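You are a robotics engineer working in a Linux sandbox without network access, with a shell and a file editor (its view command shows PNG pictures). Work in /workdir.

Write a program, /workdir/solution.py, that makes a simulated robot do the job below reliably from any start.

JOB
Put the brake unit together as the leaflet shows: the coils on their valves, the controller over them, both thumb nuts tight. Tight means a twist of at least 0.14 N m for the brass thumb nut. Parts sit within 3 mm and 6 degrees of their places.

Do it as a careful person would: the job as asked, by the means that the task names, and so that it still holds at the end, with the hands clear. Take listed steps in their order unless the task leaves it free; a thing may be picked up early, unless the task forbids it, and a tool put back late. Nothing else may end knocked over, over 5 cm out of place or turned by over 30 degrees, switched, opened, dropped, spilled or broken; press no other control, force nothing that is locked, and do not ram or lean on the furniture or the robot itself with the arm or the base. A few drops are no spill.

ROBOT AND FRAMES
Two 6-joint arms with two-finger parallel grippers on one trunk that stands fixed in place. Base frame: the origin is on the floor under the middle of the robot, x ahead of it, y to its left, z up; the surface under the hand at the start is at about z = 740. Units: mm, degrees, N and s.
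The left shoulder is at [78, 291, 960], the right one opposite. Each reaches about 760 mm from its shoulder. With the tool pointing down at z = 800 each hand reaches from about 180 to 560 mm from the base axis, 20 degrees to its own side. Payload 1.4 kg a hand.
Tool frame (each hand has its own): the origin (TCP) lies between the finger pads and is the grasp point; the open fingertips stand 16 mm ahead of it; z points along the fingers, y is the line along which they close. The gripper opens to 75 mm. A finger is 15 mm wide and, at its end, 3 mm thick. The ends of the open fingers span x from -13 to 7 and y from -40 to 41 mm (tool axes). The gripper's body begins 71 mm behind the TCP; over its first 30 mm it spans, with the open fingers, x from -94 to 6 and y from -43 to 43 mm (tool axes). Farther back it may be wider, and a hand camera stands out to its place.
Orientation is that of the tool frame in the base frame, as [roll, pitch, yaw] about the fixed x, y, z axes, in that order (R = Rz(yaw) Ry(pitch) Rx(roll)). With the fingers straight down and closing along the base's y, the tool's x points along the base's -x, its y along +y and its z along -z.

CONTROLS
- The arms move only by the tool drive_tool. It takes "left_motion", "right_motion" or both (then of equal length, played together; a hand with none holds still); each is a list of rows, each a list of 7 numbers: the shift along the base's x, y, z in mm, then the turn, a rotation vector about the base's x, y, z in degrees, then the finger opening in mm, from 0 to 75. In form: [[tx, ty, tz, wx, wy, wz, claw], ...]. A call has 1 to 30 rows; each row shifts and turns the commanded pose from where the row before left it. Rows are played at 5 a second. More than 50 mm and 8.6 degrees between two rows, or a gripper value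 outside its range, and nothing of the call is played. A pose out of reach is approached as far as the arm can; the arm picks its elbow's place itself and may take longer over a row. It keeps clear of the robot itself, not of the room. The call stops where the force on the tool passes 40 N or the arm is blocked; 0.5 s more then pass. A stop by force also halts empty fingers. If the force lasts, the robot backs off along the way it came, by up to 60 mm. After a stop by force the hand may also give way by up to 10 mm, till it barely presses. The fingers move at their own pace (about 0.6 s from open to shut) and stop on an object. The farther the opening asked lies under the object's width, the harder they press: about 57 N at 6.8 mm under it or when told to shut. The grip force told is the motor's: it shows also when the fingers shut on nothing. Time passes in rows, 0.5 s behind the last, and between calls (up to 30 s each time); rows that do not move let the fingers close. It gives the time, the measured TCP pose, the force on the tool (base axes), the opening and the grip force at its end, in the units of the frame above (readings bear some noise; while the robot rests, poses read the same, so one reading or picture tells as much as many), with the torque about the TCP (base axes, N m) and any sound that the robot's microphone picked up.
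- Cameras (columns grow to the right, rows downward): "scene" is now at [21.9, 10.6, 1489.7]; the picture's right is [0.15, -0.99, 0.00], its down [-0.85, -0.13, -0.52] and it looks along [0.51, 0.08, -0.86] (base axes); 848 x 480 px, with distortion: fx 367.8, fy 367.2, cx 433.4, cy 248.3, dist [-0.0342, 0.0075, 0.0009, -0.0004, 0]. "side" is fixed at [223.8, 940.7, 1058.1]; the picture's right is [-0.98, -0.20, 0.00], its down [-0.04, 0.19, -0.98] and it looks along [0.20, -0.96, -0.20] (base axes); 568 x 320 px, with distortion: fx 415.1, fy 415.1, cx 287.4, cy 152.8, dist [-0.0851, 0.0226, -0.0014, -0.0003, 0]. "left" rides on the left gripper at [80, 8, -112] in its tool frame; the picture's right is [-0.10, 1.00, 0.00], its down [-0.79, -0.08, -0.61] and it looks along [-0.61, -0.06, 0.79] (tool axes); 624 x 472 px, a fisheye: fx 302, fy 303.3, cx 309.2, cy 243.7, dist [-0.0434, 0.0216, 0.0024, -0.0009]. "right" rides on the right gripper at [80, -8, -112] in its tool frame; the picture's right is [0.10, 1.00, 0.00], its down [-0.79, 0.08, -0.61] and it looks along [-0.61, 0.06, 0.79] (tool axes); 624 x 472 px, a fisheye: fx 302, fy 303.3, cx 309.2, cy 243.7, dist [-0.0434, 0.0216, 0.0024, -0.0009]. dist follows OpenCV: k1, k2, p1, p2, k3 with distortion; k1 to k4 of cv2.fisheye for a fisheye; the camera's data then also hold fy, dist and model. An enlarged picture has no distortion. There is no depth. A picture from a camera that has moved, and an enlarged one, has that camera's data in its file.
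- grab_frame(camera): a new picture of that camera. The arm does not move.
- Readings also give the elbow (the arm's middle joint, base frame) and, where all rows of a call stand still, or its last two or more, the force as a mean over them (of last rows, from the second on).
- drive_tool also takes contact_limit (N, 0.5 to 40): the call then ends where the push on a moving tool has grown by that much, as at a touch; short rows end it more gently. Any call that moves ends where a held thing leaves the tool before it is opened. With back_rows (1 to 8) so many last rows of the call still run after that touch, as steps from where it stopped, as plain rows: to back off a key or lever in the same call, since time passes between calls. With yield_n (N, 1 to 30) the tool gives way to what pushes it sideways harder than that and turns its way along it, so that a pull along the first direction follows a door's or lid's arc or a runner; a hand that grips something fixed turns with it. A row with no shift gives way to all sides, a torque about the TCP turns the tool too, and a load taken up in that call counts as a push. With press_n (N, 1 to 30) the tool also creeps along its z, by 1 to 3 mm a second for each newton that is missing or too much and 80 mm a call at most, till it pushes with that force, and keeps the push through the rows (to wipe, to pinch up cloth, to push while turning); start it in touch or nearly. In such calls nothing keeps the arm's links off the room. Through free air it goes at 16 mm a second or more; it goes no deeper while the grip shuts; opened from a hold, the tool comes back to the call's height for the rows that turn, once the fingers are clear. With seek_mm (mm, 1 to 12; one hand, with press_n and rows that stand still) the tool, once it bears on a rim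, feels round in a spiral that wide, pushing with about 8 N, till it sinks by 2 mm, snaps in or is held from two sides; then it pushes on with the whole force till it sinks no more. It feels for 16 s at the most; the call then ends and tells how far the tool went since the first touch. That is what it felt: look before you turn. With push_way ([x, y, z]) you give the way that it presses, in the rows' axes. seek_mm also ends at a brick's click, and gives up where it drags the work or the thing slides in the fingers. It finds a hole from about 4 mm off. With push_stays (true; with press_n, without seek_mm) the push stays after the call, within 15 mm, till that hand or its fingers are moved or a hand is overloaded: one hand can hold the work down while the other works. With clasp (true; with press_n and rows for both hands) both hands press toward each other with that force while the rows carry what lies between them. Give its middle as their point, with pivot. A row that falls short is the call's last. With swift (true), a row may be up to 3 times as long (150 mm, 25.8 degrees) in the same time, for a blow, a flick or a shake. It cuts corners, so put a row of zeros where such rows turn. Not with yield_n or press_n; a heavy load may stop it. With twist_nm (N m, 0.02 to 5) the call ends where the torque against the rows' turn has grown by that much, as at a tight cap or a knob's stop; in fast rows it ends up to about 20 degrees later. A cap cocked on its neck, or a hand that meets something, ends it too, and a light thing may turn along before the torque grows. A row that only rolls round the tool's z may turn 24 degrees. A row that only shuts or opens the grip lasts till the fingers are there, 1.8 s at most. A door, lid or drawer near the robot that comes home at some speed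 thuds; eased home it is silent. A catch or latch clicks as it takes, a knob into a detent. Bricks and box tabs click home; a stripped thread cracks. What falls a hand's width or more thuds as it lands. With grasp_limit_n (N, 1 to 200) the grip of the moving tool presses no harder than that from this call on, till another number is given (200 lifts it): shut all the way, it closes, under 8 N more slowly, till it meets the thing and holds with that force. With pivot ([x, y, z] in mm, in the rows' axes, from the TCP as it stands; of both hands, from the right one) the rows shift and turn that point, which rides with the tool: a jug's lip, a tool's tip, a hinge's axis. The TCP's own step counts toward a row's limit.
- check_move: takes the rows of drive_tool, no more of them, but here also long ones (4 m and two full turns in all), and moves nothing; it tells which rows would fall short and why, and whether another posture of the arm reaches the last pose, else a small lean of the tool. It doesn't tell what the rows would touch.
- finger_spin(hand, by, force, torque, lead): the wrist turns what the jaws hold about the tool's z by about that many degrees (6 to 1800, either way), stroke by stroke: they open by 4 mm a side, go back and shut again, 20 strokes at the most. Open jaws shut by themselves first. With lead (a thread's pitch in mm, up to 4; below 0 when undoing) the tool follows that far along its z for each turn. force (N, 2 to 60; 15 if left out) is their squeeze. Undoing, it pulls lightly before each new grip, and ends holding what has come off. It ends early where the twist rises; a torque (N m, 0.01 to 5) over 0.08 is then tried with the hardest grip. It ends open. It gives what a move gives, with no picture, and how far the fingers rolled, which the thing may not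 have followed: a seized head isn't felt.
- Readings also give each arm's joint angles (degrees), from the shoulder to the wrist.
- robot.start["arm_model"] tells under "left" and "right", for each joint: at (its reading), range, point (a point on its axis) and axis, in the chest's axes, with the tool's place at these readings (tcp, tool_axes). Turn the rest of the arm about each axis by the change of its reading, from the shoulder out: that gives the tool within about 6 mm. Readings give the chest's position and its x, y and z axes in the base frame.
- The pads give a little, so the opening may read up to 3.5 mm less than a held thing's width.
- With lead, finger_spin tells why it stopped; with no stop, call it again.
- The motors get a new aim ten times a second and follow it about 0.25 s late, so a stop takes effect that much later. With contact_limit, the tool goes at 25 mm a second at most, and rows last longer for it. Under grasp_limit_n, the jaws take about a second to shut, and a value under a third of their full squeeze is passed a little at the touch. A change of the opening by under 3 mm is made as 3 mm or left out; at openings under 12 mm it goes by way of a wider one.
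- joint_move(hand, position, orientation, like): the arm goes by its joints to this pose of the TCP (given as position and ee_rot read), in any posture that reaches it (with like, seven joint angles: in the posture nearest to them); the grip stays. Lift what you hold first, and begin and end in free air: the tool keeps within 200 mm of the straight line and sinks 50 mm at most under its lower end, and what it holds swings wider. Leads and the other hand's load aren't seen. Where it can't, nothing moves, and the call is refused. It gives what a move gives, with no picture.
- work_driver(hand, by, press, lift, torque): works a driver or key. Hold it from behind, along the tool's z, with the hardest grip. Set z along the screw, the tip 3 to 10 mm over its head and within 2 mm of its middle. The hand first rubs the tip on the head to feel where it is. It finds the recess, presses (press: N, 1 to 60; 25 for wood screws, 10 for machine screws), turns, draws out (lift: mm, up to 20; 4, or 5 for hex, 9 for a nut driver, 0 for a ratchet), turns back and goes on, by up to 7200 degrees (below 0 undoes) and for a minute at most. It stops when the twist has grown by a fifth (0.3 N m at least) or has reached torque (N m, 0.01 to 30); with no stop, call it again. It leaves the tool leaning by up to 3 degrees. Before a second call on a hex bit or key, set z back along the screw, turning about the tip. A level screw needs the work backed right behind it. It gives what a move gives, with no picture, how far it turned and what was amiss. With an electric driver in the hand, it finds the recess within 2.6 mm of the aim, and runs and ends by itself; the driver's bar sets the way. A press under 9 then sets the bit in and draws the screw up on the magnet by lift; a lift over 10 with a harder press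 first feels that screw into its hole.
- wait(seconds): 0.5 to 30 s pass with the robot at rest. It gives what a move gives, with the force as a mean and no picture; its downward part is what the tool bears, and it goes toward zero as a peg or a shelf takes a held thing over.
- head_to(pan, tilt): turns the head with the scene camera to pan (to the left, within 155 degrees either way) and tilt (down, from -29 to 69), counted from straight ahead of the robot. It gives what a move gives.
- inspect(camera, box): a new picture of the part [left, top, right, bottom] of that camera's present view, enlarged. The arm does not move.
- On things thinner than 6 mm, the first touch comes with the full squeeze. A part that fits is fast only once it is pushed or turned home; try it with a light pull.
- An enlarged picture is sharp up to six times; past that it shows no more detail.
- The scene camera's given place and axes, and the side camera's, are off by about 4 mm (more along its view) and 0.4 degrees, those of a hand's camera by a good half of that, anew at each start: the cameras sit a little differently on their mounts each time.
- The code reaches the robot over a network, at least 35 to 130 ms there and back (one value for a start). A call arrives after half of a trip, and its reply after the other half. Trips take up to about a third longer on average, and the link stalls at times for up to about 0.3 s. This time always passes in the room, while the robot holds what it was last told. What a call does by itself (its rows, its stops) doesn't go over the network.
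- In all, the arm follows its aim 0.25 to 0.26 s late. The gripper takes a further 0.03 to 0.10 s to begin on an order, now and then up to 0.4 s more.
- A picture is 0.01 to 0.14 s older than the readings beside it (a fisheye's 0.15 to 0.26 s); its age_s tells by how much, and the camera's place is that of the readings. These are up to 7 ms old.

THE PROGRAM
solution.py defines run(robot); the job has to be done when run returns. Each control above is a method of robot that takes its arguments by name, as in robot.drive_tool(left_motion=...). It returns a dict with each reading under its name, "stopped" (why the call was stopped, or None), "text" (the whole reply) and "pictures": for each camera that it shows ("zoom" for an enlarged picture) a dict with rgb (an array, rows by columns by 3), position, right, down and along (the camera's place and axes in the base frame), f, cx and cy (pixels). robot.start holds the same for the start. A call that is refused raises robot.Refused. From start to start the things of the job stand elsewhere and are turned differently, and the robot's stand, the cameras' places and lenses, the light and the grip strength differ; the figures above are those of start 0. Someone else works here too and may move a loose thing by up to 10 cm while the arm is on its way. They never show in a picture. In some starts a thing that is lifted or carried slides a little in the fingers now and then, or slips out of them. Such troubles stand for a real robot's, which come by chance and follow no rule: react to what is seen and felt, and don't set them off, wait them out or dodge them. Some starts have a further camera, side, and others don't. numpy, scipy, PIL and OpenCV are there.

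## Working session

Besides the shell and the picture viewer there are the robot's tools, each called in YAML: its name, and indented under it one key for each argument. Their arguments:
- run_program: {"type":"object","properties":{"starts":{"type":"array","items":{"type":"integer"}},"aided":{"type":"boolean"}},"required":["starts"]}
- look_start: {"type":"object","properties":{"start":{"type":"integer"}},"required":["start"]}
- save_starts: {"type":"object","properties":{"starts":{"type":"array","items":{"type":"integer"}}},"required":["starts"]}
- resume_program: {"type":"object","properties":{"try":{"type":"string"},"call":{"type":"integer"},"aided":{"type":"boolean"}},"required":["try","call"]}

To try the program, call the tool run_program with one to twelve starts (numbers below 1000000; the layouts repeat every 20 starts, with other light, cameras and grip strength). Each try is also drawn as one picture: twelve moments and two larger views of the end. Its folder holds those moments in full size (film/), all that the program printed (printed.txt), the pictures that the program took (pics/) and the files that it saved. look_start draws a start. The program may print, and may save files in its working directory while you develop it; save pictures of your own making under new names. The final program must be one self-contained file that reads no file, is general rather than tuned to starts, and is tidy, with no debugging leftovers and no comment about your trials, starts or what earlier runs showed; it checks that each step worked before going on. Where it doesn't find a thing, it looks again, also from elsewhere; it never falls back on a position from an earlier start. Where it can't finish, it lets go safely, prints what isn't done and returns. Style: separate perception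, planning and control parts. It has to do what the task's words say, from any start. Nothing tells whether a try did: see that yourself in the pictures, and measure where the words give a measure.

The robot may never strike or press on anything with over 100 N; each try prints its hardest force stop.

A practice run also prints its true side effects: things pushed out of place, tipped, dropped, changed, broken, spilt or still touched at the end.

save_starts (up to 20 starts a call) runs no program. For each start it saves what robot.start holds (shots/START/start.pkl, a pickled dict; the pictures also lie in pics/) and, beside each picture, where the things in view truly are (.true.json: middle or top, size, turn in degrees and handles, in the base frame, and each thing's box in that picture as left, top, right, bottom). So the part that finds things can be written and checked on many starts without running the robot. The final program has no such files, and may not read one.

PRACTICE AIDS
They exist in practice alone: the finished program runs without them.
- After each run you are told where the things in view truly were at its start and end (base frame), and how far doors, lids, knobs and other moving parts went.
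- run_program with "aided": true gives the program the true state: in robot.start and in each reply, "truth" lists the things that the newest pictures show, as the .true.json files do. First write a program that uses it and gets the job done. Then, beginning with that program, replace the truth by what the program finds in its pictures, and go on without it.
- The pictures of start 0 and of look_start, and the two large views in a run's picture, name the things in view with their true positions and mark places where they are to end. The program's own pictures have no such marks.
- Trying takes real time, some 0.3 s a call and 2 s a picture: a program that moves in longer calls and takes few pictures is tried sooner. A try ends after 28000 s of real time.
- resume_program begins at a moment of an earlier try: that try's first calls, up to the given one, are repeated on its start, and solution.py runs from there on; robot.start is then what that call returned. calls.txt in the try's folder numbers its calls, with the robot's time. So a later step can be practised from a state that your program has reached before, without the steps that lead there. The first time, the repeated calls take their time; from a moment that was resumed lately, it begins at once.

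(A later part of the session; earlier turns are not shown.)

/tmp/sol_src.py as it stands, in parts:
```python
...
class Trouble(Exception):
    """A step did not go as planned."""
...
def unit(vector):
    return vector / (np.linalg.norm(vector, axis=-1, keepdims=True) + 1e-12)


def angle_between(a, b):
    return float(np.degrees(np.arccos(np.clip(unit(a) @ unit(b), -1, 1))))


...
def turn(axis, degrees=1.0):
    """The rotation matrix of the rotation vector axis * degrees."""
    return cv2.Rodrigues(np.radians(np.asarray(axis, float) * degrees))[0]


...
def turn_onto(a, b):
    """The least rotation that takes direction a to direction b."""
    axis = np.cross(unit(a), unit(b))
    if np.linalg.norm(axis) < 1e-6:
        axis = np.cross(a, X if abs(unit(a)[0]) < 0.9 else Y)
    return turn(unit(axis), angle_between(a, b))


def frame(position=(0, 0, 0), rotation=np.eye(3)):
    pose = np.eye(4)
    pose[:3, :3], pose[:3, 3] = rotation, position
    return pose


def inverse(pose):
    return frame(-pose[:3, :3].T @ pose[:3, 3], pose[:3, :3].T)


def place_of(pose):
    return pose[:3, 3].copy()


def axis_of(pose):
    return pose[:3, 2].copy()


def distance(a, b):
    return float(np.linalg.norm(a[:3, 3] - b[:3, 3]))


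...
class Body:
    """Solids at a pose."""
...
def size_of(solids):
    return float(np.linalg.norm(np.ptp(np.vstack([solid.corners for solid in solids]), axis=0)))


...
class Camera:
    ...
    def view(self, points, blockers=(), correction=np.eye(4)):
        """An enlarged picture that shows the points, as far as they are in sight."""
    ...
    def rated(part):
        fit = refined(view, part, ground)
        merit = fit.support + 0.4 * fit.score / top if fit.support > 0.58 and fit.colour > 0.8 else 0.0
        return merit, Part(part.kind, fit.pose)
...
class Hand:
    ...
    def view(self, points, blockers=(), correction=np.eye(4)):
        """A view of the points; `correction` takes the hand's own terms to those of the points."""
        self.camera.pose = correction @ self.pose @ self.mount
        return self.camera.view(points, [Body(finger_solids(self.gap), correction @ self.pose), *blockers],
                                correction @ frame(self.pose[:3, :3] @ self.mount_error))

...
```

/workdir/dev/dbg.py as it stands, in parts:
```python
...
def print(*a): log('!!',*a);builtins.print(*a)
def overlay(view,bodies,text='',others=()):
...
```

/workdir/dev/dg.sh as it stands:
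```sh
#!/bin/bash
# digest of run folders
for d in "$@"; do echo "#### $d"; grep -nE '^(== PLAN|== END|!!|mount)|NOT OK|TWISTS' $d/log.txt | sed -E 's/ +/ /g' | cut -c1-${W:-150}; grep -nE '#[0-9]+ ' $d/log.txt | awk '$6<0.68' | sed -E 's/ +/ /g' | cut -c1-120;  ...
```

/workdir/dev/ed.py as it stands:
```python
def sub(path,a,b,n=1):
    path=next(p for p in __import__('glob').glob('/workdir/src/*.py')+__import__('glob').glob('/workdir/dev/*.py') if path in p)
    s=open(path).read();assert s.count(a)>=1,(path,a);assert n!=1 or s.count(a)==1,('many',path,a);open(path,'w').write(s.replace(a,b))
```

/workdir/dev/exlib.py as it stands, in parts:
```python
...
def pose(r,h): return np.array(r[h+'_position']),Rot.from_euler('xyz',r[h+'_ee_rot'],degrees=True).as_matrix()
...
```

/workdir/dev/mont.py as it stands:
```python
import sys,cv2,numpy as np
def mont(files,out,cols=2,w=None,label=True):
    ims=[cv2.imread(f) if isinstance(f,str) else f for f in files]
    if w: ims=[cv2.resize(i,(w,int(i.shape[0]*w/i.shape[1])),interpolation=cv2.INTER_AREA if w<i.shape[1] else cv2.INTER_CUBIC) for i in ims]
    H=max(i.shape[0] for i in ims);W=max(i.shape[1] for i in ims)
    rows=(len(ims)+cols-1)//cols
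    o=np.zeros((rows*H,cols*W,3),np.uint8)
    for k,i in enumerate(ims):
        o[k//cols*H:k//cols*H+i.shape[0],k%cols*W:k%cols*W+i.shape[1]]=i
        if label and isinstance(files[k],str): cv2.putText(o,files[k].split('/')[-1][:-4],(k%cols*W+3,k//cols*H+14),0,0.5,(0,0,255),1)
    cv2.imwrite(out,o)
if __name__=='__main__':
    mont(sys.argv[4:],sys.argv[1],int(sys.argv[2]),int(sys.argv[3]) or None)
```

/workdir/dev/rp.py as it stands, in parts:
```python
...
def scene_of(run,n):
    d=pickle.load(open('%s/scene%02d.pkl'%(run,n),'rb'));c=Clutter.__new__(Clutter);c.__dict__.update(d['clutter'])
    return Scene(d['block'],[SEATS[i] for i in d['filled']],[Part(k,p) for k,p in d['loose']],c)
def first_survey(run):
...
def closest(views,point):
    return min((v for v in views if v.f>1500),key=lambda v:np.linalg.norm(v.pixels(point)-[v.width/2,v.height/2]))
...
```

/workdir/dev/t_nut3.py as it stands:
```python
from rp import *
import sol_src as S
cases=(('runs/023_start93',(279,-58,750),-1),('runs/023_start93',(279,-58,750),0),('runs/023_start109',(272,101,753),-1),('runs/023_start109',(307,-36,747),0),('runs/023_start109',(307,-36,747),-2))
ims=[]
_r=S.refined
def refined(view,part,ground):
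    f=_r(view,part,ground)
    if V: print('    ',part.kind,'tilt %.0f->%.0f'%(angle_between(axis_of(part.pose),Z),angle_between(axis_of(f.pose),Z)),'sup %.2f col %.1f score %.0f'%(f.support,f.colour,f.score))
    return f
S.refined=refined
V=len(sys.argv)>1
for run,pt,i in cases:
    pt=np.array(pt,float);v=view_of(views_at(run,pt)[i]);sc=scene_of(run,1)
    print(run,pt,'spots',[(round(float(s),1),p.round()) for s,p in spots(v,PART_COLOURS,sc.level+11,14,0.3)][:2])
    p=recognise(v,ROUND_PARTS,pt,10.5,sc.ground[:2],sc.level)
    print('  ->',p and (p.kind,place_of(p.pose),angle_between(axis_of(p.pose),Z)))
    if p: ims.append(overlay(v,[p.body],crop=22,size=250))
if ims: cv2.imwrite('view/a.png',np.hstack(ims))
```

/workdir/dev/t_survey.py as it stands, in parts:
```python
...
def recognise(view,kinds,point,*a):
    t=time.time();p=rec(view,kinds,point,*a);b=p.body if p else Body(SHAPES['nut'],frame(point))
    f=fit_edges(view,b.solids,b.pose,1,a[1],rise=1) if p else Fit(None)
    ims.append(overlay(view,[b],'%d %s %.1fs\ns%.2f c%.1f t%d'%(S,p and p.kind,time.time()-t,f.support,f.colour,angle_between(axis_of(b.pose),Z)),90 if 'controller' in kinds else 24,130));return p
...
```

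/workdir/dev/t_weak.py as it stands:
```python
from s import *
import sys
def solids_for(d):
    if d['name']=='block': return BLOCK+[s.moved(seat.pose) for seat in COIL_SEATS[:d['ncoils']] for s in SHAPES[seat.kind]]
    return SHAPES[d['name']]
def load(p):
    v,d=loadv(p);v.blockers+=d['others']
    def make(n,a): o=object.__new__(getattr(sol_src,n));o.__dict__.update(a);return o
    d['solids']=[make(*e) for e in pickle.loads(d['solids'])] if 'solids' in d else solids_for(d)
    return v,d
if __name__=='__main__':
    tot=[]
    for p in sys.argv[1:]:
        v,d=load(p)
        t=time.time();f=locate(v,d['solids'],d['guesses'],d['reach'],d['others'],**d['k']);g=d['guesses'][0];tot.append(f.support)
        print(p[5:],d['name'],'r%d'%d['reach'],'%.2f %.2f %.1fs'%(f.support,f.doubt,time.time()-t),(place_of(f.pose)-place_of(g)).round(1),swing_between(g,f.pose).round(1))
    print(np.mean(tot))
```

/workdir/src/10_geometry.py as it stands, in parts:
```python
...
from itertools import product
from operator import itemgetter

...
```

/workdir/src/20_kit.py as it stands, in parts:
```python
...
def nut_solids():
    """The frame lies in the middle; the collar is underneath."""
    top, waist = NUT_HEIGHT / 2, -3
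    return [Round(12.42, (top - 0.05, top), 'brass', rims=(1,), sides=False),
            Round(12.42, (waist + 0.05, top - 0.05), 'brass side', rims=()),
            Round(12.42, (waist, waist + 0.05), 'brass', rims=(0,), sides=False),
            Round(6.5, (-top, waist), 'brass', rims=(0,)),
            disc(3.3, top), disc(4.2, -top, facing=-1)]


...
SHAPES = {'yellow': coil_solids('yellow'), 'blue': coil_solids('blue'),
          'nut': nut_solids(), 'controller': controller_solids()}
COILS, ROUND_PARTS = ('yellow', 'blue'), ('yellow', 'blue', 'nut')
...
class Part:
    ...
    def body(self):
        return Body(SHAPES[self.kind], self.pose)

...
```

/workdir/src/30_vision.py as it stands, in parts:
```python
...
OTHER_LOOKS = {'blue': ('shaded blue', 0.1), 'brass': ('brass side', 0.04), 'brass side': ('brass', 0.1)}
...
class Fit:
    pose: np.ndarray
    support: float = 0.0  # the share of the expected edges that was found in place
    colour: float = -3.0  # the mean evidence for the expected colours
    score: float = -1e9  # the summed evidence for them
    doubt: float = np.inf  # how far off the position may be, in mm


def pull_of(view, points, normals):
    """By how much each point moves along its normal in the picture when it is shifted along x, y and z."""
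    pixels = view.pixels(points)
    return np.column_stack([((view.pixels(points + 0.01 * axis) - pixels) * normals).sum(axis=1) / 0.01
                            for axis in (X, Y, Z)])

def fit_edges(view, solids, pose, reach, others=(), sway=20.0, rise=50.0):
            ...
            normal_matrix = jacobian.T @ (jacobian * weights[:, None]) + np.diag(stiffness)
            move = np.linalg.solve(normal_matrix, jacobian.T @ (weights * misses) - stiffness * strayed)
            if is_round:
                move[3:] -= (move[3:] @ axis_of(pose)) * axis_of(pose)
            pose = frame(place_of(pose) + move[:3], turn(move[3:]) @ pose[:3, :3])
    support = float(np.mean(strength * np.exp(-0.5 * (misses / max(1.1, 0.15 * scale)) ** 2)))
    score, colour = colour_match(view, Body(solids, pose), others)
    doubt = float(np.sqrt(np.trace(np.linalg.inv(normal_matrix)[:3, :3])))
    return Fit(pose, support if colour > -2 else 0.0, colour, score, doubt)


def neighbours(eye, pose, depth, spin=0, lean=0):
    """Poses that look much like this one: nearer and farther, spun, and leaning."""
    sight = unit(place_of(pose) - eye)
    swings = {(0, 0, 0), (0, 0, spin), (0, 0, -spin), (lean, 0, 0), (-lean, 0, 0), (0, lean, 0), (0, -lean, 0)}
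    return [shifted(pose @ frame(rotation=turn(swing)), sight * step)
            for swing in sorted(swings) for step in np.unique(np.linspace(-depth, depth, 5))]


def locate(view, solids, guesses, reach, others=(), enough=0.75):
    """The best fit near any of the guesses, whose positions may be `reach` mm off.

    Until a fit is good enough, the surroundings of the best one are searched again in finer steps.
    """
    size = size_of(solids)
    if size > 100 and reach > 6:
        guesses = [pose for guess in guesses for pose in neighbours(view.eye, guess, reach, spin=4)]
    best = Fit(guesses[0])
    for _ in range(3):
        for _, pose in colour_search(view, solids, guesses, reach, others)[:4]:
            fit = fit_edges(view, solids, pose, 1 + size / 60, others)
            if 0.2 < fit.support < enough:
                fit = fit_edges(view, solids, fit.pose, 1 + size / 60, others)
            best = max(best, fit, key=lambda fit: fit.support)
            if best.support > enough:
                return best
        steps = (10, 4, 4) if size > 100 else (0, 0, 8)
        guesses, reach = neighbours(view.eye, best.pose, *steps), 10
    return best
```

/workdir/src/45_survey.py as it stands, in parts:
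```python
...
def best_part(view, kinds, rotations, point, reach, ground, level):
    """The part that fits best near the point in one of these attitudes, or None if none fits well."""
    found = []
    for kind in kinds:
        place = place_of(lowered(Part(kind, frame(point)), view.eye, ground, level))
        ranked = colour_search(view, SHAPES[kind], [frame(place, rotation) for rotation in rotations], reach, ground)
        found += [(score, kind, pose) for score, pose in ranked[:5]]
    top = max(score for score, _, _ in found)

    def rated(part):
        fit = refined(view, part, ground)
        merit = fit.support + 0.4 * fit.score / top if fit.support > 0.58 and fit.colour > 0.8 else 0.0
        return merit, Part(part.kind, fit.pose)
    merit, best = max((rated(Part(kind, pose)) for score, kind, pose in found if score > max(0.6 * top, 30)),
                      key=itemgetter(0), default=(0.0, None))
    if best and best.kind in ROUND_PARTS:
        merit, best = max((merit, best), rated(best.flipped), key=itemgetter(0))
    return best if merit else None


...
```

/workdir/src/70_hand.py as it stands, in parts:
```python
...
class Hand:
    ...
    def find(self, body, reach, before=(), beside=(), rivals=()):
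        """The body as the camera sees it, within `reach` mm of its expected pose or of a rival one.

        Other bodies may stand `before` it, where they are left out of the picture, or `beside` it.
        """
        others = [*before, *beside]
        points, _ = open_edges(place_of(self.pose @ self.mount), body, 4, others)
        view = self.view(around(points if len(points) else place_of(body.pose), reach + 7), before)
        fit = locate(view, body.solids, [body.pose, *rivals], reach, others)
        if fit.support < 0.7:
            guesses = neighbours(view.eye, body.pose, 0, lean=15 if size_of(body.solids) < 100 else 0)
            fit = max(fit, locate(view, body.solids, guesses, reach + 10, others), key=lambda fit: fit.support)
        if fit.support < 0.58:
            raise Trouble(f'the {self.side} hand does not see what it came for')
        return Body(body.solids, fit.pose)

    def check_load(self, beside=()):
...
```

```bash
cd /workdir; grep -hE "#[0-9]+ block " runs/02[13]_*/log.txt runs/019_*/log.txt | awk '$3!="r20" && $5>0.58{print $9,$3,$5}' | sort -n | tail -8; grep -hE "#[0-9]+ " runs/021_*/log.txt runs/019_*/log.txt | awk '$2!="block" && $5>0.58{print $9,$2,$3,$5}' | sort -n | tail -8
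cd dev; cat > /tmp/e3.py <<'EOF'
from ed import sub
sub('30_vision', '''    doubt: float = np.inf  # how far off the position may be, in mm
''', '''    doubt: float = np.inf  # how far off the position may be, in mm
    length: float = 0.0  # of the expected edges, in mm

    @property
    def weight(self):
        """How much of the picture the fit explains: found edges speak for it, and missing ones against it."""
        return (self.support - 0.35) * self.length
''')
sub('30_vision', '''colour, score, doubt)''', '''colour, score, doubt, step * len(points))''')
sub('45_survey', '''    def rated(part):
        fit = refined(view, part, ground)
        merit = fit.support + 0.4 * fit.score / top if fit.support > 0.58 and fit.colour > 0.8 else 0.0
        return merit, Part(part.kind, fit.pose)
    merit, best = max((rated(Part(kind, pose)) for score, kind, pose in found if score > max(0.6 * top, 30)),
                      key=itemgetter(0), default=(0.0, None))
    if best and best.kind in ROUND_PARTS:
        merit, best = max((merit, best), rated(best.flipped), key=itemgetter(0))
    return best if merit else None
''', '''    fits = [(kind, refined(view, Part(kind, pose), ground)) for score, kind, pose in found if score > max(0.6 * top, 30)]
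    fits = [(kind, fit) for kind, fit in fits if fit.support > 0.58 and fit.colour > 0.8]
    if not fits:
        return None
    kind, fit = max(fits, key=lambda pair: pair[1].support + 0.4 * pair[1].score / top)
    if kind in ROUND_PARTS:
        fit = max(fit, refined(view, Part(kind, fit.pose).flipped, ground), key=attrgetter('weight'))
    return Part(kind, fit.pose)
''')
sub('45_survey', '''    top = max(score for score, _, _ in found)

''', '''    top = max(score for score, _, _ in found)
''')
sub('10_geom', 'from operator import itemgetter', 'from operator import attrgetter, itemgetter')
sub('70_hand', '''        fit = locate(view, body.solids, [body.pose, *rivals], reach, others)
        if fit.support < 0.7:
            guesses = neighbours(view.eye, body.pose, 0, lean=15 if size_of(body.solids) < 100 else 0)
            fit = max(fit, locate(view, body.solids, guesses, reach + 10, others), key=lambda fit: fit.support)
        if fit.support < 0.58:
            raise Trouble(f'the {self.side} hand does not see what it came for')
        return Body(body.solids, fit.pose)
''', '''        fits = [locate_widely(view, body.solids, pose, reach, others) for pose in (body.pose, *rivals)]
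        good = [fit for fit in fits if fit.support > 0.58 and fit.doubt < 2.5]
        if not good:
            raise Trouble(f'the {self.side} hand does not see what it came for')
        return Body(body.solids, max(good, key=lambda fit: fit.weight * (1.1 if fit is fits[0] else 1)).pose)
''')
open('/workdir/src/30_vision.py','a').write('''def locate_widely(view, solids, guess, reach, others):
    """Like `locate`, but a poor fit leads to a wider search."""
    fit = locate(view, solids, [guess], reach, others)
    if fit.support >= 0.7:
        return fit
    guesses = neighbours(view.eye, guess, 0, lean=15 if size_of(solids) < 100 else 0)
    return max(fit, locate(view, solids, guesses, reach + 10, others), key=attrgetter('support'))


''')
sub('30_vision', "key=lambda fit: fit.support)", "key=attrgetter('support'))")
EOF
python3 - < /tmp/e3.py; tail -22 ../src/30_vision.py | head -16; cat build.py; cd ..; python3 dev/t_nut3.py
```

```text
0.42 r36 0.83
0.43 r36 0.81
0.44 r36 0.81
0.48 r36 0.79
0.49 r36 0.78
0.49 r36 0.80
0.54 r36 0.85
0.59 r36 0.85
0.36 nut r28 0.94
0.38 blue r28 0.71
0.38 lid r36 0.91
0.41 nut r28 0.94
0.43 nut r28 0.96
0.45 nut r28 0.92
0.49 blue r28 0.72
1.25 yellow r38 0.59
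    for _ in range(3):
        for _, pose in colour_search(view, solids, guesses, reach, others)[:4]:
            fit = fit_edges(view, solids, pose, 1 + size / 60, others)
            if 0.2 < fit.support < enough:
                fit = fit_edges(view, solids, fit.pose, 1 + size / 60, others)
            best = max(best, fit, key=attrgetter('support'))
            if best.support > enough:
                return best
        steps = (10, 4, 4) if size > 100 else (0, 0, 8)
        guesses, reach = neighbours(view.eye, best.pose, *steps), 10
    return best


def locate_widely(view, solids, guess, reach, others):
    """Like `locate`, but a poor fit leads to a wider search."""
    fit = locate(view, solids, [guess], reach, others)
import glob,sys
def source(): return ''.join(open(f).read() for f in sorted(glob.glob('/workdir/src/*.py')))
if __name__=='__main__':
    open('/workdir/solution.py','w').write(source().rstrip()+'\n'+''.join('\n\n'+open(f).read() for f in sys.argv[1:]))
runs/023_start93 [279. -58. 750.] spots [(2.0, array([281., -58., 753.])), (0.4, array([396.,  32., 753.]))]
  -> ('nut', array([280.61, -57.47, 749.52]), 0.7965365921696691)
runs/023_start93 [279. -58. 750.] spots [(2.9, array([361., -64., 753.])), (2.0, array([280., -57., 753.]))]
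  -> ('nut', array([279.07, -56.57, 749.53]), 0.8829739319718181)
runs/023_start109 [272. 101. 753.] spots [(2.9, array([272., 104., 752.])), (0.3, array([385., 150., 752.]))]
  -> ('nut', array([271.64, 103.22, 753.47]), 89.73715632668322)
runs/023_start109 [307. -36. 747.] spots [(2.9, array([304., -36., 752.]))]
  -> ('nut', array([308.73, -36.38, 748.01]), 179.8866910382669)
runs/023_start109 [307. -36. 747.] spots [(2.9, array([304., -36., 752.]))]
  -> ('nut', array([308.74, -36.38, 748.01]), 179.89776753135155)
```

```bash
cd /workdir; sed -i 's/fit.doubt < 2.5/fit.doubt < 1.5/' src/70_hand.py; cat > dev/t_rec.py <<'EOF'
from rp import *
for run in sys.argv[1:]:
    sc=scene_of(run,1);views=first_survey(run);out=[]
    for p in sc.loose:
        if p.kind=='controller': continue
        v=closest(views,place_of(p.pose));q=recognise(v,ROUND_PARTS,place_of(p.pose),10.5,sc.ground,sc.level)
        if q is None: out.append('%s MISSED'%p.kind);continue
        a=angle_between(axis_of(p.pose),axis_of(q.pose))
        if q.kind!=p.kind or a>6 or distance(p.pose,q.pose)>3: out.append('%s/%s t%.0f a%.0f d%.1f'%(p.kind,q.kind,angle_between(axis_of(p.pose),Z),a,distance(p.pose,q.pose)))
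    print(run,len(sc.loose),out,flush=True)
EOF
python3 dev/build.py dev/dbg.py; python3 -c "import sys;sys.path.insert(0,'dev');import s"; (python3 dev/t_rec.py runs/023_* runs/021_* > /tmp/rec.txt 2>&1 &) ; sleep 3; python3 dev/t_survey.py; cat /tmp/rec.txt
```

```text
41 32s 19 pics; block [1.82 1.74 4.59] 0.1 filled 0 lacking [0, 0, 0, 0]
42 16s 17 pics; block [ 6.68 -3.08 -6.31] -0.0 filled 0 lacking [0, 0, 0, 0]
     controller [592.0, -51.0, 772.0] [ 6.01 -3.03 -6.65] tilt 0/0 -58/-58
     yellow [459.0, 451.0, 751.0] [ 6.11 -3.67 -6.16] tilt 1/0 -90/150
     blue [581.0, 230.0, 759.0] [ 6.73 -2.75 -7.23] tilt 0/0 -90/-116
     yellow [514.0, 414.0, 751.0] [ 6.26 -3.38 -6.13] tilt 1/0 -90/18
     yellow [613.0, 276.0, 759.0] [ 6.6  -2.77 -7.19] tilt 1/0 -90/81
     blue [471.0, 211.0, 759.0] [ 6.55 -2.71 -7.24] tilt 0/0 -90/6
43 24s 18 pics; block [ 0.25 -3.25 -3.44] -0.1 filled 0 lacking [0, 0, 0, 0]
44 24s 18 pics; block [2.99 8.8  3.83] 0.3 filled 0 lacking [0, 0, 0, 0]
     controller [553.0, -206.0, 772.0] [3.38 9.46 3.67] tilt 0/0 40/40
     nut [345.0, -238.0, 747.0] [3.7  8.68 3.92] tilt 1/0 -90/-110
     nut [421.0, -299.0, 755.0] [3.95 9.1  2.86] tilt 0/0 -90/105
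     yellow [505.0, 91.0, 759.0] [2.41 9.17 3.03] tilt 1/0 -90/117
     blue [584.0, 130.0, 759.0] [2.7  9.62 3.04] tilt 1/0 -90/178
     blue [442.0, 227.0, 759.0] [1.6  8.57 2.97] tilt 1/0 -90/-13
     blue [552.0, 230.0, 759.0] [2.12 9.5  2.99] tilt 1/0 -90/-107
45 15s 17 pics; block [-12.22   5.27   0.22] 0.1 filled 0 lacking [0, 0, 0, 0]
     controller [599.0, -136.0, 772.0] [-13.23   5.42   0.32] tilt 1/0 -172/-172
     nut [311.0, -226.0, 747.0] [-12.42   3.69   0.23] tilt 0/0 -90/-85
     nut [480.0, -171.0, 755.0] [-12.31   4.8   -0.74] tilt 0/0 -211/-167
     yellow [383.0, 143.0, 751.0] [-13.43   5.16   0.29] tilt 0/0 -90/6
     yellow [533.0, 124.0, 759.0] [-13.28   5.38  -0.73] tilt 0/0 -90/-161
     yellow [486.0, 347.0, 751.0] [-14.74   4.61   0.27] tilt 0/0 -90/14
     blue [430.0, 201.0, 759.0] [-13.02   5.47  -0.75] tilt 0/0 -90/125
     blue [412.0, 77.0, 759.0] [-12.59   5.31  -0.74] tilt 0/0 -90/-88
     blue [660.0, 146.0, 751.0] [-14.78   5.07   0.3 ] tilt 0/0 -90/126
46 38s 20 pics; block [2.98 4.96 1.14] -0.4 filled 0 lacking [0, 0, 0, 0]
47 14s 17 pics; block [ 1.85 -5.2  10.49] -0.2 filled 0 lacking [0, 0, 0, 0]
     controller [507.0, -170.0, 772.0] [ 1.09 -5.37 10.34] tilt 0/0 -211/149
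     nut [269.0, -180.0, 747.0] [ 0.28 -4.16 10.54] tilt 0/0 -30/-148
     yellow [446.0, 318.0, 750.0] [ 1.05 -6.68 11.64] tilt 90/90 -83/-179
     nut [386.0, -152.0, 749.0] [ 0.41 -5.11 10.02] tilt 16/15 -89/-8
     yellow [549.0, 339.0, 751.0] [ 2.12 -6.14 10.65] tilt 1/0 -90/54
     yellow [571.0, 201.0, 759.0] [ 2.15 -5.76  9.66] tilt 1/0 -90/-164
     blue [511.0, 237.0, 759.0] [ 2.3  -5.57  9.61] tilt 1/0 -90/-90
     blue [663.0, -53.0, 751.0] [ 1.3  -5.78 10.57] tilt 0/0 -90/152
     blue [326.0, 76.0, 751.0] [ 0.93 -4.74 10.56] tilt 0/0 -90/145
48 30s 19 pics; block [489.91   8.12 786.89] 0.1 filled 0 lacking [0, 0, 0, 0]
     controller [625.0, -165.0, 772.0] [-5.51 -1.83 -6.98] tilt 7/6 -183/177
     yellow [446.0, 134.0, 759.0] [-4.89 -2.02 -8.04] tilt 0/0 -90/41
     nut [464.0, -188.0, 755.0] [-3.8  -2.54 -8.1 ] tilt 0/0 -211/-118
     yellow [512.0, -96.0, 759.0] [-4.2  -2.29 -8.  ] tilt 1/0 -90/104
     yellow [466.0, 268.0, 759.0] [-5.4  -2.28 -8.05] tilt 0/0 -90/140
     blue [550.0, 269.0, 759.0] [-5.44 -2.25 -8.04] tilt 0/0 -90/70
     blue [667.0, 189.0, 751.0] [-6.69 -2.49 -7.02] tilt 0/0 -90/-168
     blue [513.0, 338.0, 751.0] [-6.49 -3.27 -7.05] tilt 0/0 -90/71
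49 15s 17 pics; block [-0.24  5.81  3.86] -0.1 filled 0 lacking [0, 0, 0, 0]
50 15s 17 pics; block [ 0.64 -1.68  7.79] 0.3 filled 0 lacking [0, 0, 0, 0]
runs/023_start109 9 []
runs/023_start93 8 []
runs/023_start94 9 []
runs/023_start95 9 []
runs/023_start96 9 []
runs/023_start97 9 ['nut/nut t84 a179 d3.9']
runs/023_start98 9 []
runs/023_start99 9 []
runs/021_start63 9 []
runs/021_start64 9 []
runs/021_start65 9 []
runs/021_start68 9 []
runs/021_start69 9 ['blue/blue t91 a180 d2.9']
runs/021_start70 9 []
runs/021_start71 9 []
runs/021_start72 9 []
```

```bash
cd /workdir; cat > dev/t_rec2.py <<'EOF'
from rp import *
ims=[]
for run,kind in (('runs/023_start97','nut'),('runs/021_start69','blue')):
    sc=scene_of(run,1);views=first_survey(run)
    for p in sc.loose:
        if p.kind==kind and angle_between(axis_of(p.pose),Z)>60:
            v=closest(views,place_of(p.pose));q=recognise(v,ROUND_PARTS,place_of(p.pose),10.5,sc.ground,sc.level)
            for r in (p,q):
                f=refined(v,r,sc.ground);ims.append(overlay(v,[Body(r.body.solids,f.pose)],'%.2f %.0f %.0f'%(f.support,f.length,f.weight),22,300))
mont(ims,'view/a.png',4)
EOF
python3 dev/t_rec2.py; W=170 dev/dg.sh runs/023_start97 | grep -vE 'TWISTS|#[0-9]+ ' | head -60
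```

```text
#### runs/023_start97
4:mount left [ 5.3 -0.8 -1.8]
8:mount right [-2.7 -2.5 5.7]
11:== PLAN 4s cost 0.5 yellow right tilt 24 w 22 [384.6 18.4 742.1] 0 -> [519. -37.2 796.1] 0 SEAT
68:== PLAN 1s cost 0.7 yellow right tilt 24 w 22 [387.2 116.6 742.2] 0 -> [518.9 -67.2 796.1] 0 SEAT
115:== PLAN 20s cost 12.9 controller right tilt 6 w 24 [ 524.8 -192.1 770.4] 0 -> [ 315. -140. 763.1] 0 RELAY
128: r travel<set_down c144 t165 [ 315.8 -136.8 857.1] lag [0. 0. 0.] [0. 0. 0.] F [ 0.8 -0.7 -0.4] M [1. 1. 2.] gap 0.0 40.1 NOT OK stopped in row 24 (right hand): the h
129:!! Trying again: the controller slipped out of the fingers.
135:== PLAN 0s cost 2.5 yellow right tilt 48 w 22 [661.7 -78.5 742.4] 1 -> [519.2 -7.2 796.1] 0 SEAT
191:== PLAN 1s cost 0.1 blue left tilt 24 w 22 [422.6 293.7 742.1] 1 -> [479. -37. 796.1] 0 SEAT
231:!! Trying again: the left hand does not see what it came for.
250:== PLAN 1s cost 0.0 blue right tilt 18 w 22 [356.8 106. 742.2] 1 -> [479. -37. 796.1] 0 SEAT
297:!! Trying again: the right hand does not see what it came for.
316:== PLAN 1s cost 0.2 blue right tilt 18 w 22 [283.4 43.9 742.2] 1 -> [479. -37. 796.1] 0 SEAT
347:!! Trying again: the right hand does not see what it came for.
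367:== PLAN 2s cost 0.3 blue right tilt 18 w 22 [280. 47.6 742.2] 1 -> [479. -37. 796.1] 0 SEAT
394:!! Trying again: the right hand does not see what it came for.
413:== PLAN 2s cost 0.5 blue left tilt 24 w 22 [282.5 45.5 742.1] 1 -> [479. -37. 796.1] 0 SEAT
458:!! Trying again: the left hand does not see what it came for.
464:!! While setting down: the left hand does not see what it came for.
470:== PLAN 1s cost 0.9 blue left tilt 24 w 22 [553.8 268.8 742. ] 1 -> [479. -37. 796.1] 0 SEAT
500:!! Trying again: the left hand does not see what it came for.
519:== PLAN 2s cost 0.6 blue right tilt 18 w 22 [349. 113.2 742.2] 1 -> [479. -37. 796.1] 0 SEAT
534: r travel<arrive c554 t651 [347.4 102.3 794.5] lag [0. 0. 0.] [0. 0. 0.] F [-0.3 0. -0.7] M [-1. -6. 0.] gap 0.0 39.8 NOT OK stopped in row 1 (right hand): the held t
535:!! Trying again: the blue coil slipped out of the fingers.
541:== PLAN 1s cost 1.7 blue left tilt 42 w 22 [664.4 130.9 742. ] 1 -> [479. -37. 796.1] 0 SEAT
577:== PLAN 18s cost 15.5 blue left tilt 72 w 22 [371.1 119. 742.2] 90 -> [315. 35. 744.9] 18 RELAY
604:== PLAN 0s cost 0.7 blue right tilt 6 w 22 [320.2 41. 742.2] 1 -> [478.9 -67. 796.1] 0 SEAT
624:!! Trying again: the right hand does not see what it came for.
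643:== PLAN 2s cost 1.3 blue right tilt 36 w 22 [280.8 77.9 742.2] 1 -> [478.9 -67. 796.1] 0 SEAT
685:== PLAN 9s cost 20.3 blue right tilt 102 w 22 [368.6 -29.6 741.8] 90 -> [285. 35. 742.2] 90 RELAY
716:== PLAN 5s cost 12.6 blue left tilt 60 w 22 [280.9 44. 742.2] 90 -> [345. 35. 744.1] 12 RELAY
728: l travel<set_down c776 t964 [339.8 41.9 787.5] lag [0. 0. 0.] [0. 0. 0.] F [-0.2 -0.5 1.6] M [6. 3. 3.] gap 0.0 18.3 NOT OK stopped in row 8 (left hand): the held th
729:!! Trying again: the blue coil slipped out of the fingers.
735:== PLAN 7s cost 22.3 blue right tilt -132 w 22 [317.5 85.8 742.1] 180 -> [315. 0. 743.6] 99 RELAY
766:== PLAN 7s cost 16.4 blue right tilt -54 w 22 [316.3 7.2 742.2] 90 -> [315. 0. 745.6] 24 RELAY
794:== PLAN 1s cost 0.4 blue left tilt 24 w 22 [309.9 13.7 742.2] 1 -> [479.2 -7. 796.1] 0 SEAT
854:!! Trying again: the left hand does not see what it came for.
873:== PLAN 1s cost 1.0 blue right tilt 36 w 22 [350.3 112.9 742.2] 1 -> [479.2 -7. 796.1] 0 SEAT
889: r travel<arrive c953 t1186 [404.3 58.7 853.9] lag [0. 0. 0.] [0. 0. 0.] F [-0.9 -0.5 -0.3] M [ 2. -2. 5.] gap 0.0 37.4 NOT OK stopped in row 5 (right hand): the held
890:!! Trying again: the blue coil slipped out of the fingers.
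896:== PLAN 1s cost 1.0 blue right tilt 36 w 22 [364.5 95.4 742.2] 1 -> [479.2 -7. 796.1] 0 SEAT
944:== PLAN 0s cost 2.4 controller left tilt 48 w 24 [ 331.6 -130.9 766.5] 3 -> [499. -37.1 817.1] 0 SEAT
985:== PLAN 2s cost 6.5 nut left tilt 36 w 25 [ 339.5 -250.5 737.3] 0 -> [532.3 14.8 824.1] 0 SEAT
1027:== PLAN 1s cost 6.2 nut left tilt 36 w 25 [532.3 14.8 824.1] 0 angle 100
1301:== PLAN 2s cost 17.4 nut right tilt 54 w 25 [ 442. -324.2 742.9] 85 -> [345. -35. 739.3] 12 RELAY
1305:!! Trying again: the right hand does not see what it came for.
1311:== PLAN 3s cost 20.5 nut right tilt 54 w 25 [ 442. -324.2 742.9] 85 -> [345. -35. 739.3] 12 RELAY
1315:!! Trying again: the thumb nut does not lie as it seemed to.
1321:== PLAN 1s cost 4.6 nut right tilt 42 w 25 [ 442.1 -324.3 742.8] 41 -> [473.8 -88.9 824.1] 0 SEAT
1328:!! Trying again: the right hand does not see what it came for.
1334:== PLAN 1s cost 4.8 nut right tilt 42 w 25 [ 442.1 -324.4 742.8] 41 -> [473.8 -88.9 824.1] 0 SEAT
1341:!! Trying again: the right hand does not see what it came for.
1347:== PLAN 1s cost 5.5 nut right tilt 18 w 25 [ 442.1 -324.4 742.8] 41 -> [473.8 -88.9 824.1] 0 SEAT
1375:!! Trying again: the right hand does not see what it came for.
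1396:== PLAN 1s cost 4.2 nut right tilt 6 w 25 [345.8 -94.7 738.1] 1 -> [473.8 -88.9 824.1] 0 SEAT
1425:!! Trying again: the right hand does not see what it came for.
1445:== PLAN 1s cost 4.8 nut right tilt 6 w 25 [317.6 -95.5 738.1] 1 -> [473.8 -88.9 824.1] 0 SEAT
1471:!! Trying again: the right hand does not see what it came for.
1490:== PLAN 1s cost 4.9 nut right tilt 0 w 25 [317.1 -96.3 738.1] 1 -> [473.8 -88.9 824.1] 0 SEAT
```

View /workdir/view/a.png

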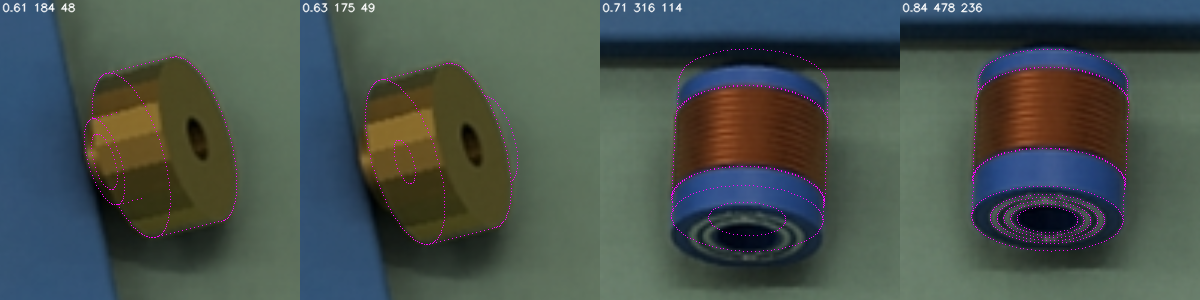

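```bash
cd /workdir; sed -n '1301,1352p' runs/023_start97/log.txt | grep -E '#|!!' | cut -c1-130
```

```text
  #308 nut r28 sup 0.37 col 2.9 doubt 0.72 d [ -3.7   5.9 -31.6] rot [-12.7  57.8 157. ] 0.8s
  #309 nut r38 sup 0.40 col 2.8 doubt 0.86 d [ -4.    9.1 -34.1] rot [-27.2 -17.  -24.9] 0.9s
!! Trying again: the right hand does not see what it came for.
  #310 nut r28 sup 0.38 col 2.9 doubt 0.75 d [ -3.9   5.4 -31.9] rot [-19.2  57.1 157.8] 1.0s
  #311 nut r38 sup 0.94 col 2.9 doubt 0.25 d [-4.7  4.1  9.8] rot [-40.6 -14.5 -30.9] 0.4s
!! Trying again: the thumb nut does not lie as it seemed to.
  #312 nut r28 sup 0.86 col 1.1 doubt 0.36 d [-7.5  0.2  2. ] rot [-0.6  4.3  3.2] 0.2s
  #313 nut r6 sup 0.37 col 1.0 doubt 0.29 d [  4.   -5.7 -15.6] rot [-1.9 -0.2 -0.1] 1.0s
  #314 nut r16 sup 0.37 col 1.0 doubt 0.29 d [  4.   -5.7 -15.6] rot [  0.7 -11.6  -9.5] 1.1s
!! Trying again: the right hand does not see what it came for.
  #315 nut r28 sup 0.87 col 1.3 doubt 0.36 d [-9.9  3.6  6. ] rot [0.9 4.1 3.6] 0.3s
  #316 nut r6 sup 0.47 col 0.4 doubt 0.24 d [ 0.3 -3.3 -2.6] rot [ 1.4 -0.5 -0.4] 1.3s
  #317 nut r16 sup 0.47 col 0.4 doubt 0.24 d [ 0.3 -3.3 -2.6] rot [ -3.7 -10.9  -9.9] 1.2s
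!! Trying again: the right hand does not see what it came for.
  #318 nut r28 sup 0.86 col 2.9 doubt 0.33 d [-5.5  6.3  6.8] rot [0.9 2.8 2.5] 0.2s
  #319 nut r6 sup 0.92 col 2.7 doubt 0.18 d [ 0.5 -1.8  1.2] rot [ 0.2 -0.2 -0.2] 0.3s
```

```bash
cd /workdir; python3 dev/mont.py view/a.png 4 300 runs/023_start97/o3{09,11,12,13,15,16,18,19}.jpg
```

```text
(no output)
```

View /workdir/view/a.png

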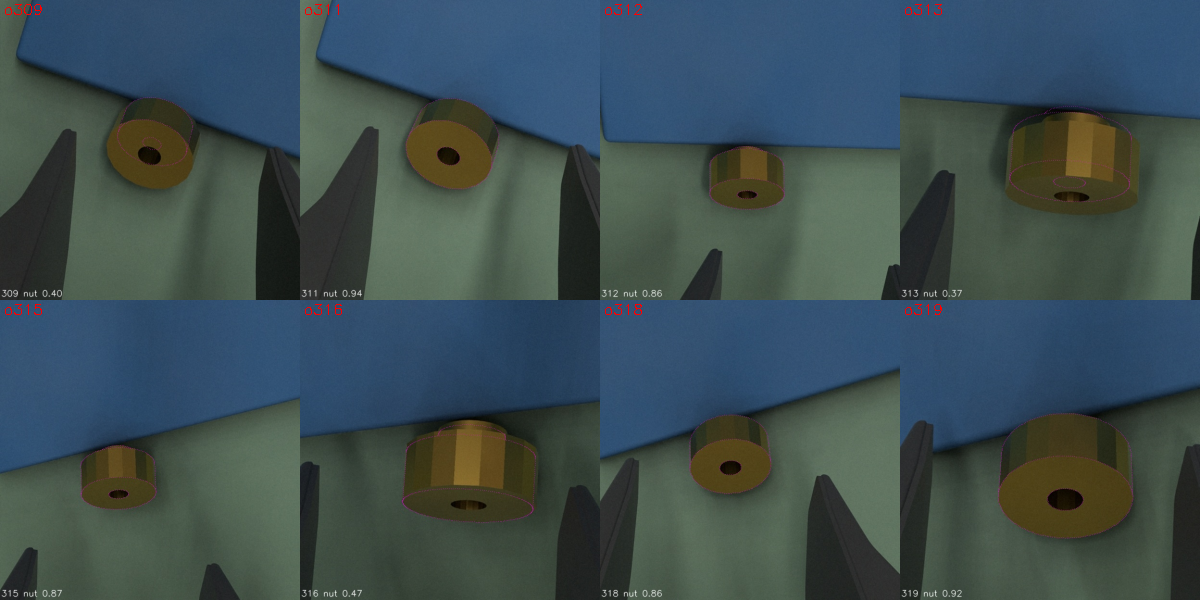

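```bash
cd /workdir; cat > dev/t_weak2.py <<'EOF'
from t_weak import *
import re
shares=[float(x) for x in sys.argv[1].split(',')]
sol_src.OTHER_LOOKS.update({'brass':('brass side',shares[0]),'brass side':('brass',shares[1])})
out=[]
for p in sorted(glob.glob('runs/02[13]_*/v*.pkl')+glob.glob('runs/019_*/v*.pkl')):
    d=pickle.load(open(p,'rb'))
    if d['name']!='nut' or d['reach'] not in(5,6,28) or [o for o in d['others'] if o[0] in('lid','block')]: continue
    v,d=load(p);f=locate_widely(v,SHAPES['nut'],d['guesses'][0],d['reach'],d['others'])
    out.append('%s:%.2f'%(re.sub('runs/0|start|.pkl','',p),f.support))
print(shares,' '.join(out))
EOF
python3 dev/t_weak2.py 0.04,0.1 & python3 dev/t_weak2.py 1,1; wait;  python3 dev/t_weak2.py 0.3,0.3
```

```text
[0.04, 0.1] 19_62/v173:0.93 23_109/v250:0.39 23_97/v308:0.93 23_97/v310:0.95 23_97/v313:0.92 23_97/v316:0.89
[1.0, 1.0] 19_62/v173:0.93 23_109/v250:0.38 23_97/v308:0.93 23_97/v310:0.26 23_97/v313:0.92 23_97/v316:0.89
[0.3, 0.3] 19_62/v173:0.93 23_109/v250:0.56 23_97/v308:0.34 23_97/v310:0.30 23_97/v313:0.92 23_97/v316:0.89
```

```bash
cd /workdir/dev; cat > /tmp/e4.py <<'EOF'
from ed import sub
sub('20_kit', '''    @property
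    def flipped(self):
        """A round part end for end, with its winding or its rim where it was."""
        return Part(self.kind, self.pose @ frame((0, 0, 4 if self.kind == 'nut' else -3), turn(X, 180)))
''', '''    def twins(self, eye):
        """The other poses that give a round part the same outline: end for end, and leaning the other way."""
        if self.kind not in ROUND_PARTS:
            return []
        middle = frame((0, 0, 2 if self.kind == 'nut' else -1.5))
        place, axis = place_of(self.pose @ middle), axis_of(self.pose)
        sight = unit(place - eye)
        mirrored = 2 * (axis @ sight) * sight - axis
        return [frame(place, turn_onto(axis, way) @ self.pose[:3, :3]) @ inverse(middle)
                for way in (-axis, mirrored, -mirrored)]
''')
sub('45_survey', '''    if kind in ROUND_PARTS:
        fit = max(fit, refined(view, Part(kind, fit.pose).flipped, ground), key=attrgetter('weight'))
    return Part(kind, fit.pose)
''', '''    rivals = [refined(view, Part(kind, pose), ground) for pose in Part(kind, fit.pose).twins(view.eye)]
    return Part(kind, max([fit] + rivals, key=attrgetter('weight')).pose)
''')
sub('80_skills', '''rivals=[part.flipped.pose] if part.kind in ROUND_PARTS else [])''', '''rivals=part.twins(HEAD))''')
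EOF
python3 - < /tmp/e4.py; cd ..; grep -n "def take" -A8 src/80_skills.py; sed -i 's/^HEAD_X//' src/45_survey.py; python3 dev/t_rec2.py;  python3 dev/mont.py view/b.png 4 300 runs/023_start109/o2{48,49,50,51}.jpg; grep -nE '#(248|249|250|251) ' -B1 runs/023_start109/log.txt | cut -c1-150
```

```text
26:def take(hand, plan, scene):
27-    grip, obstacles = plan.grip, scene.obstacles()
28-    hand.travel(stand_off(hand.side, plan.start @ grip.tool, skin_of(grip.opening), obstacles), obstacles, grip.opening)
29-    part = Part(grip.kind, plan.start)
30-    seen = hand.find(part.body, 28, rivals=part.twins(HEAD))
31-    if np.linalg.norm(swing_between(seen.pose, plan.start)) > 18:
32-        plan.part.pose = frame(place_of(plan.start), seen.pose[:3, :3])
33-        raise Trouble(f'the {NAMES[grip.kind]} does not lie as it seemed to')
34-    if hand.pose[2, 3] > (seen.pose @ grip.tool)[2, 3] + 45:
1031-    r correct<reach c1018 t1422 [471.2 -81.1 841.2] lag [ 4.7 -1.6  8.9] [-0.5 -1.5  0.5] F [-4.2  0.2 15.3] M [  5. -22.   4.] gap 23.5 18.5 
1032:  #248 nut r5 sup 0.00 col -3.0 doubt inf d [0. 0. 0.] rot [0. 0. 0.] 0.4s
1033:  #249 nut r15 sup 0.00 col -3.0 doubt inf d [0. 0. 0.] rot [0. 0. 0.] 0.2s
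--
1037-    r travel<set_down c1022 t1429 [ 314.4 -140.4  812.5] lag [-0.4 -0.  -1.9] [0.3 0.2 0.2] F [ 0.1 -0.8 -0.7] M [0. 4. 3.] gap 23.5 18.4 
1038:  #250 nut r5 sup 0.23 col -0.0 doubt 0.76 d [-0.3  2.  -0.4] rot [ 0.5 -1.9  0. ] 2.1s
1039:  #251 nut r15 sup 0.41 col 0.4 doubt 0.66 d [  5.6   5.2 -13.3] rot [ 2.3 25.5 -4.5] 2.2s
```

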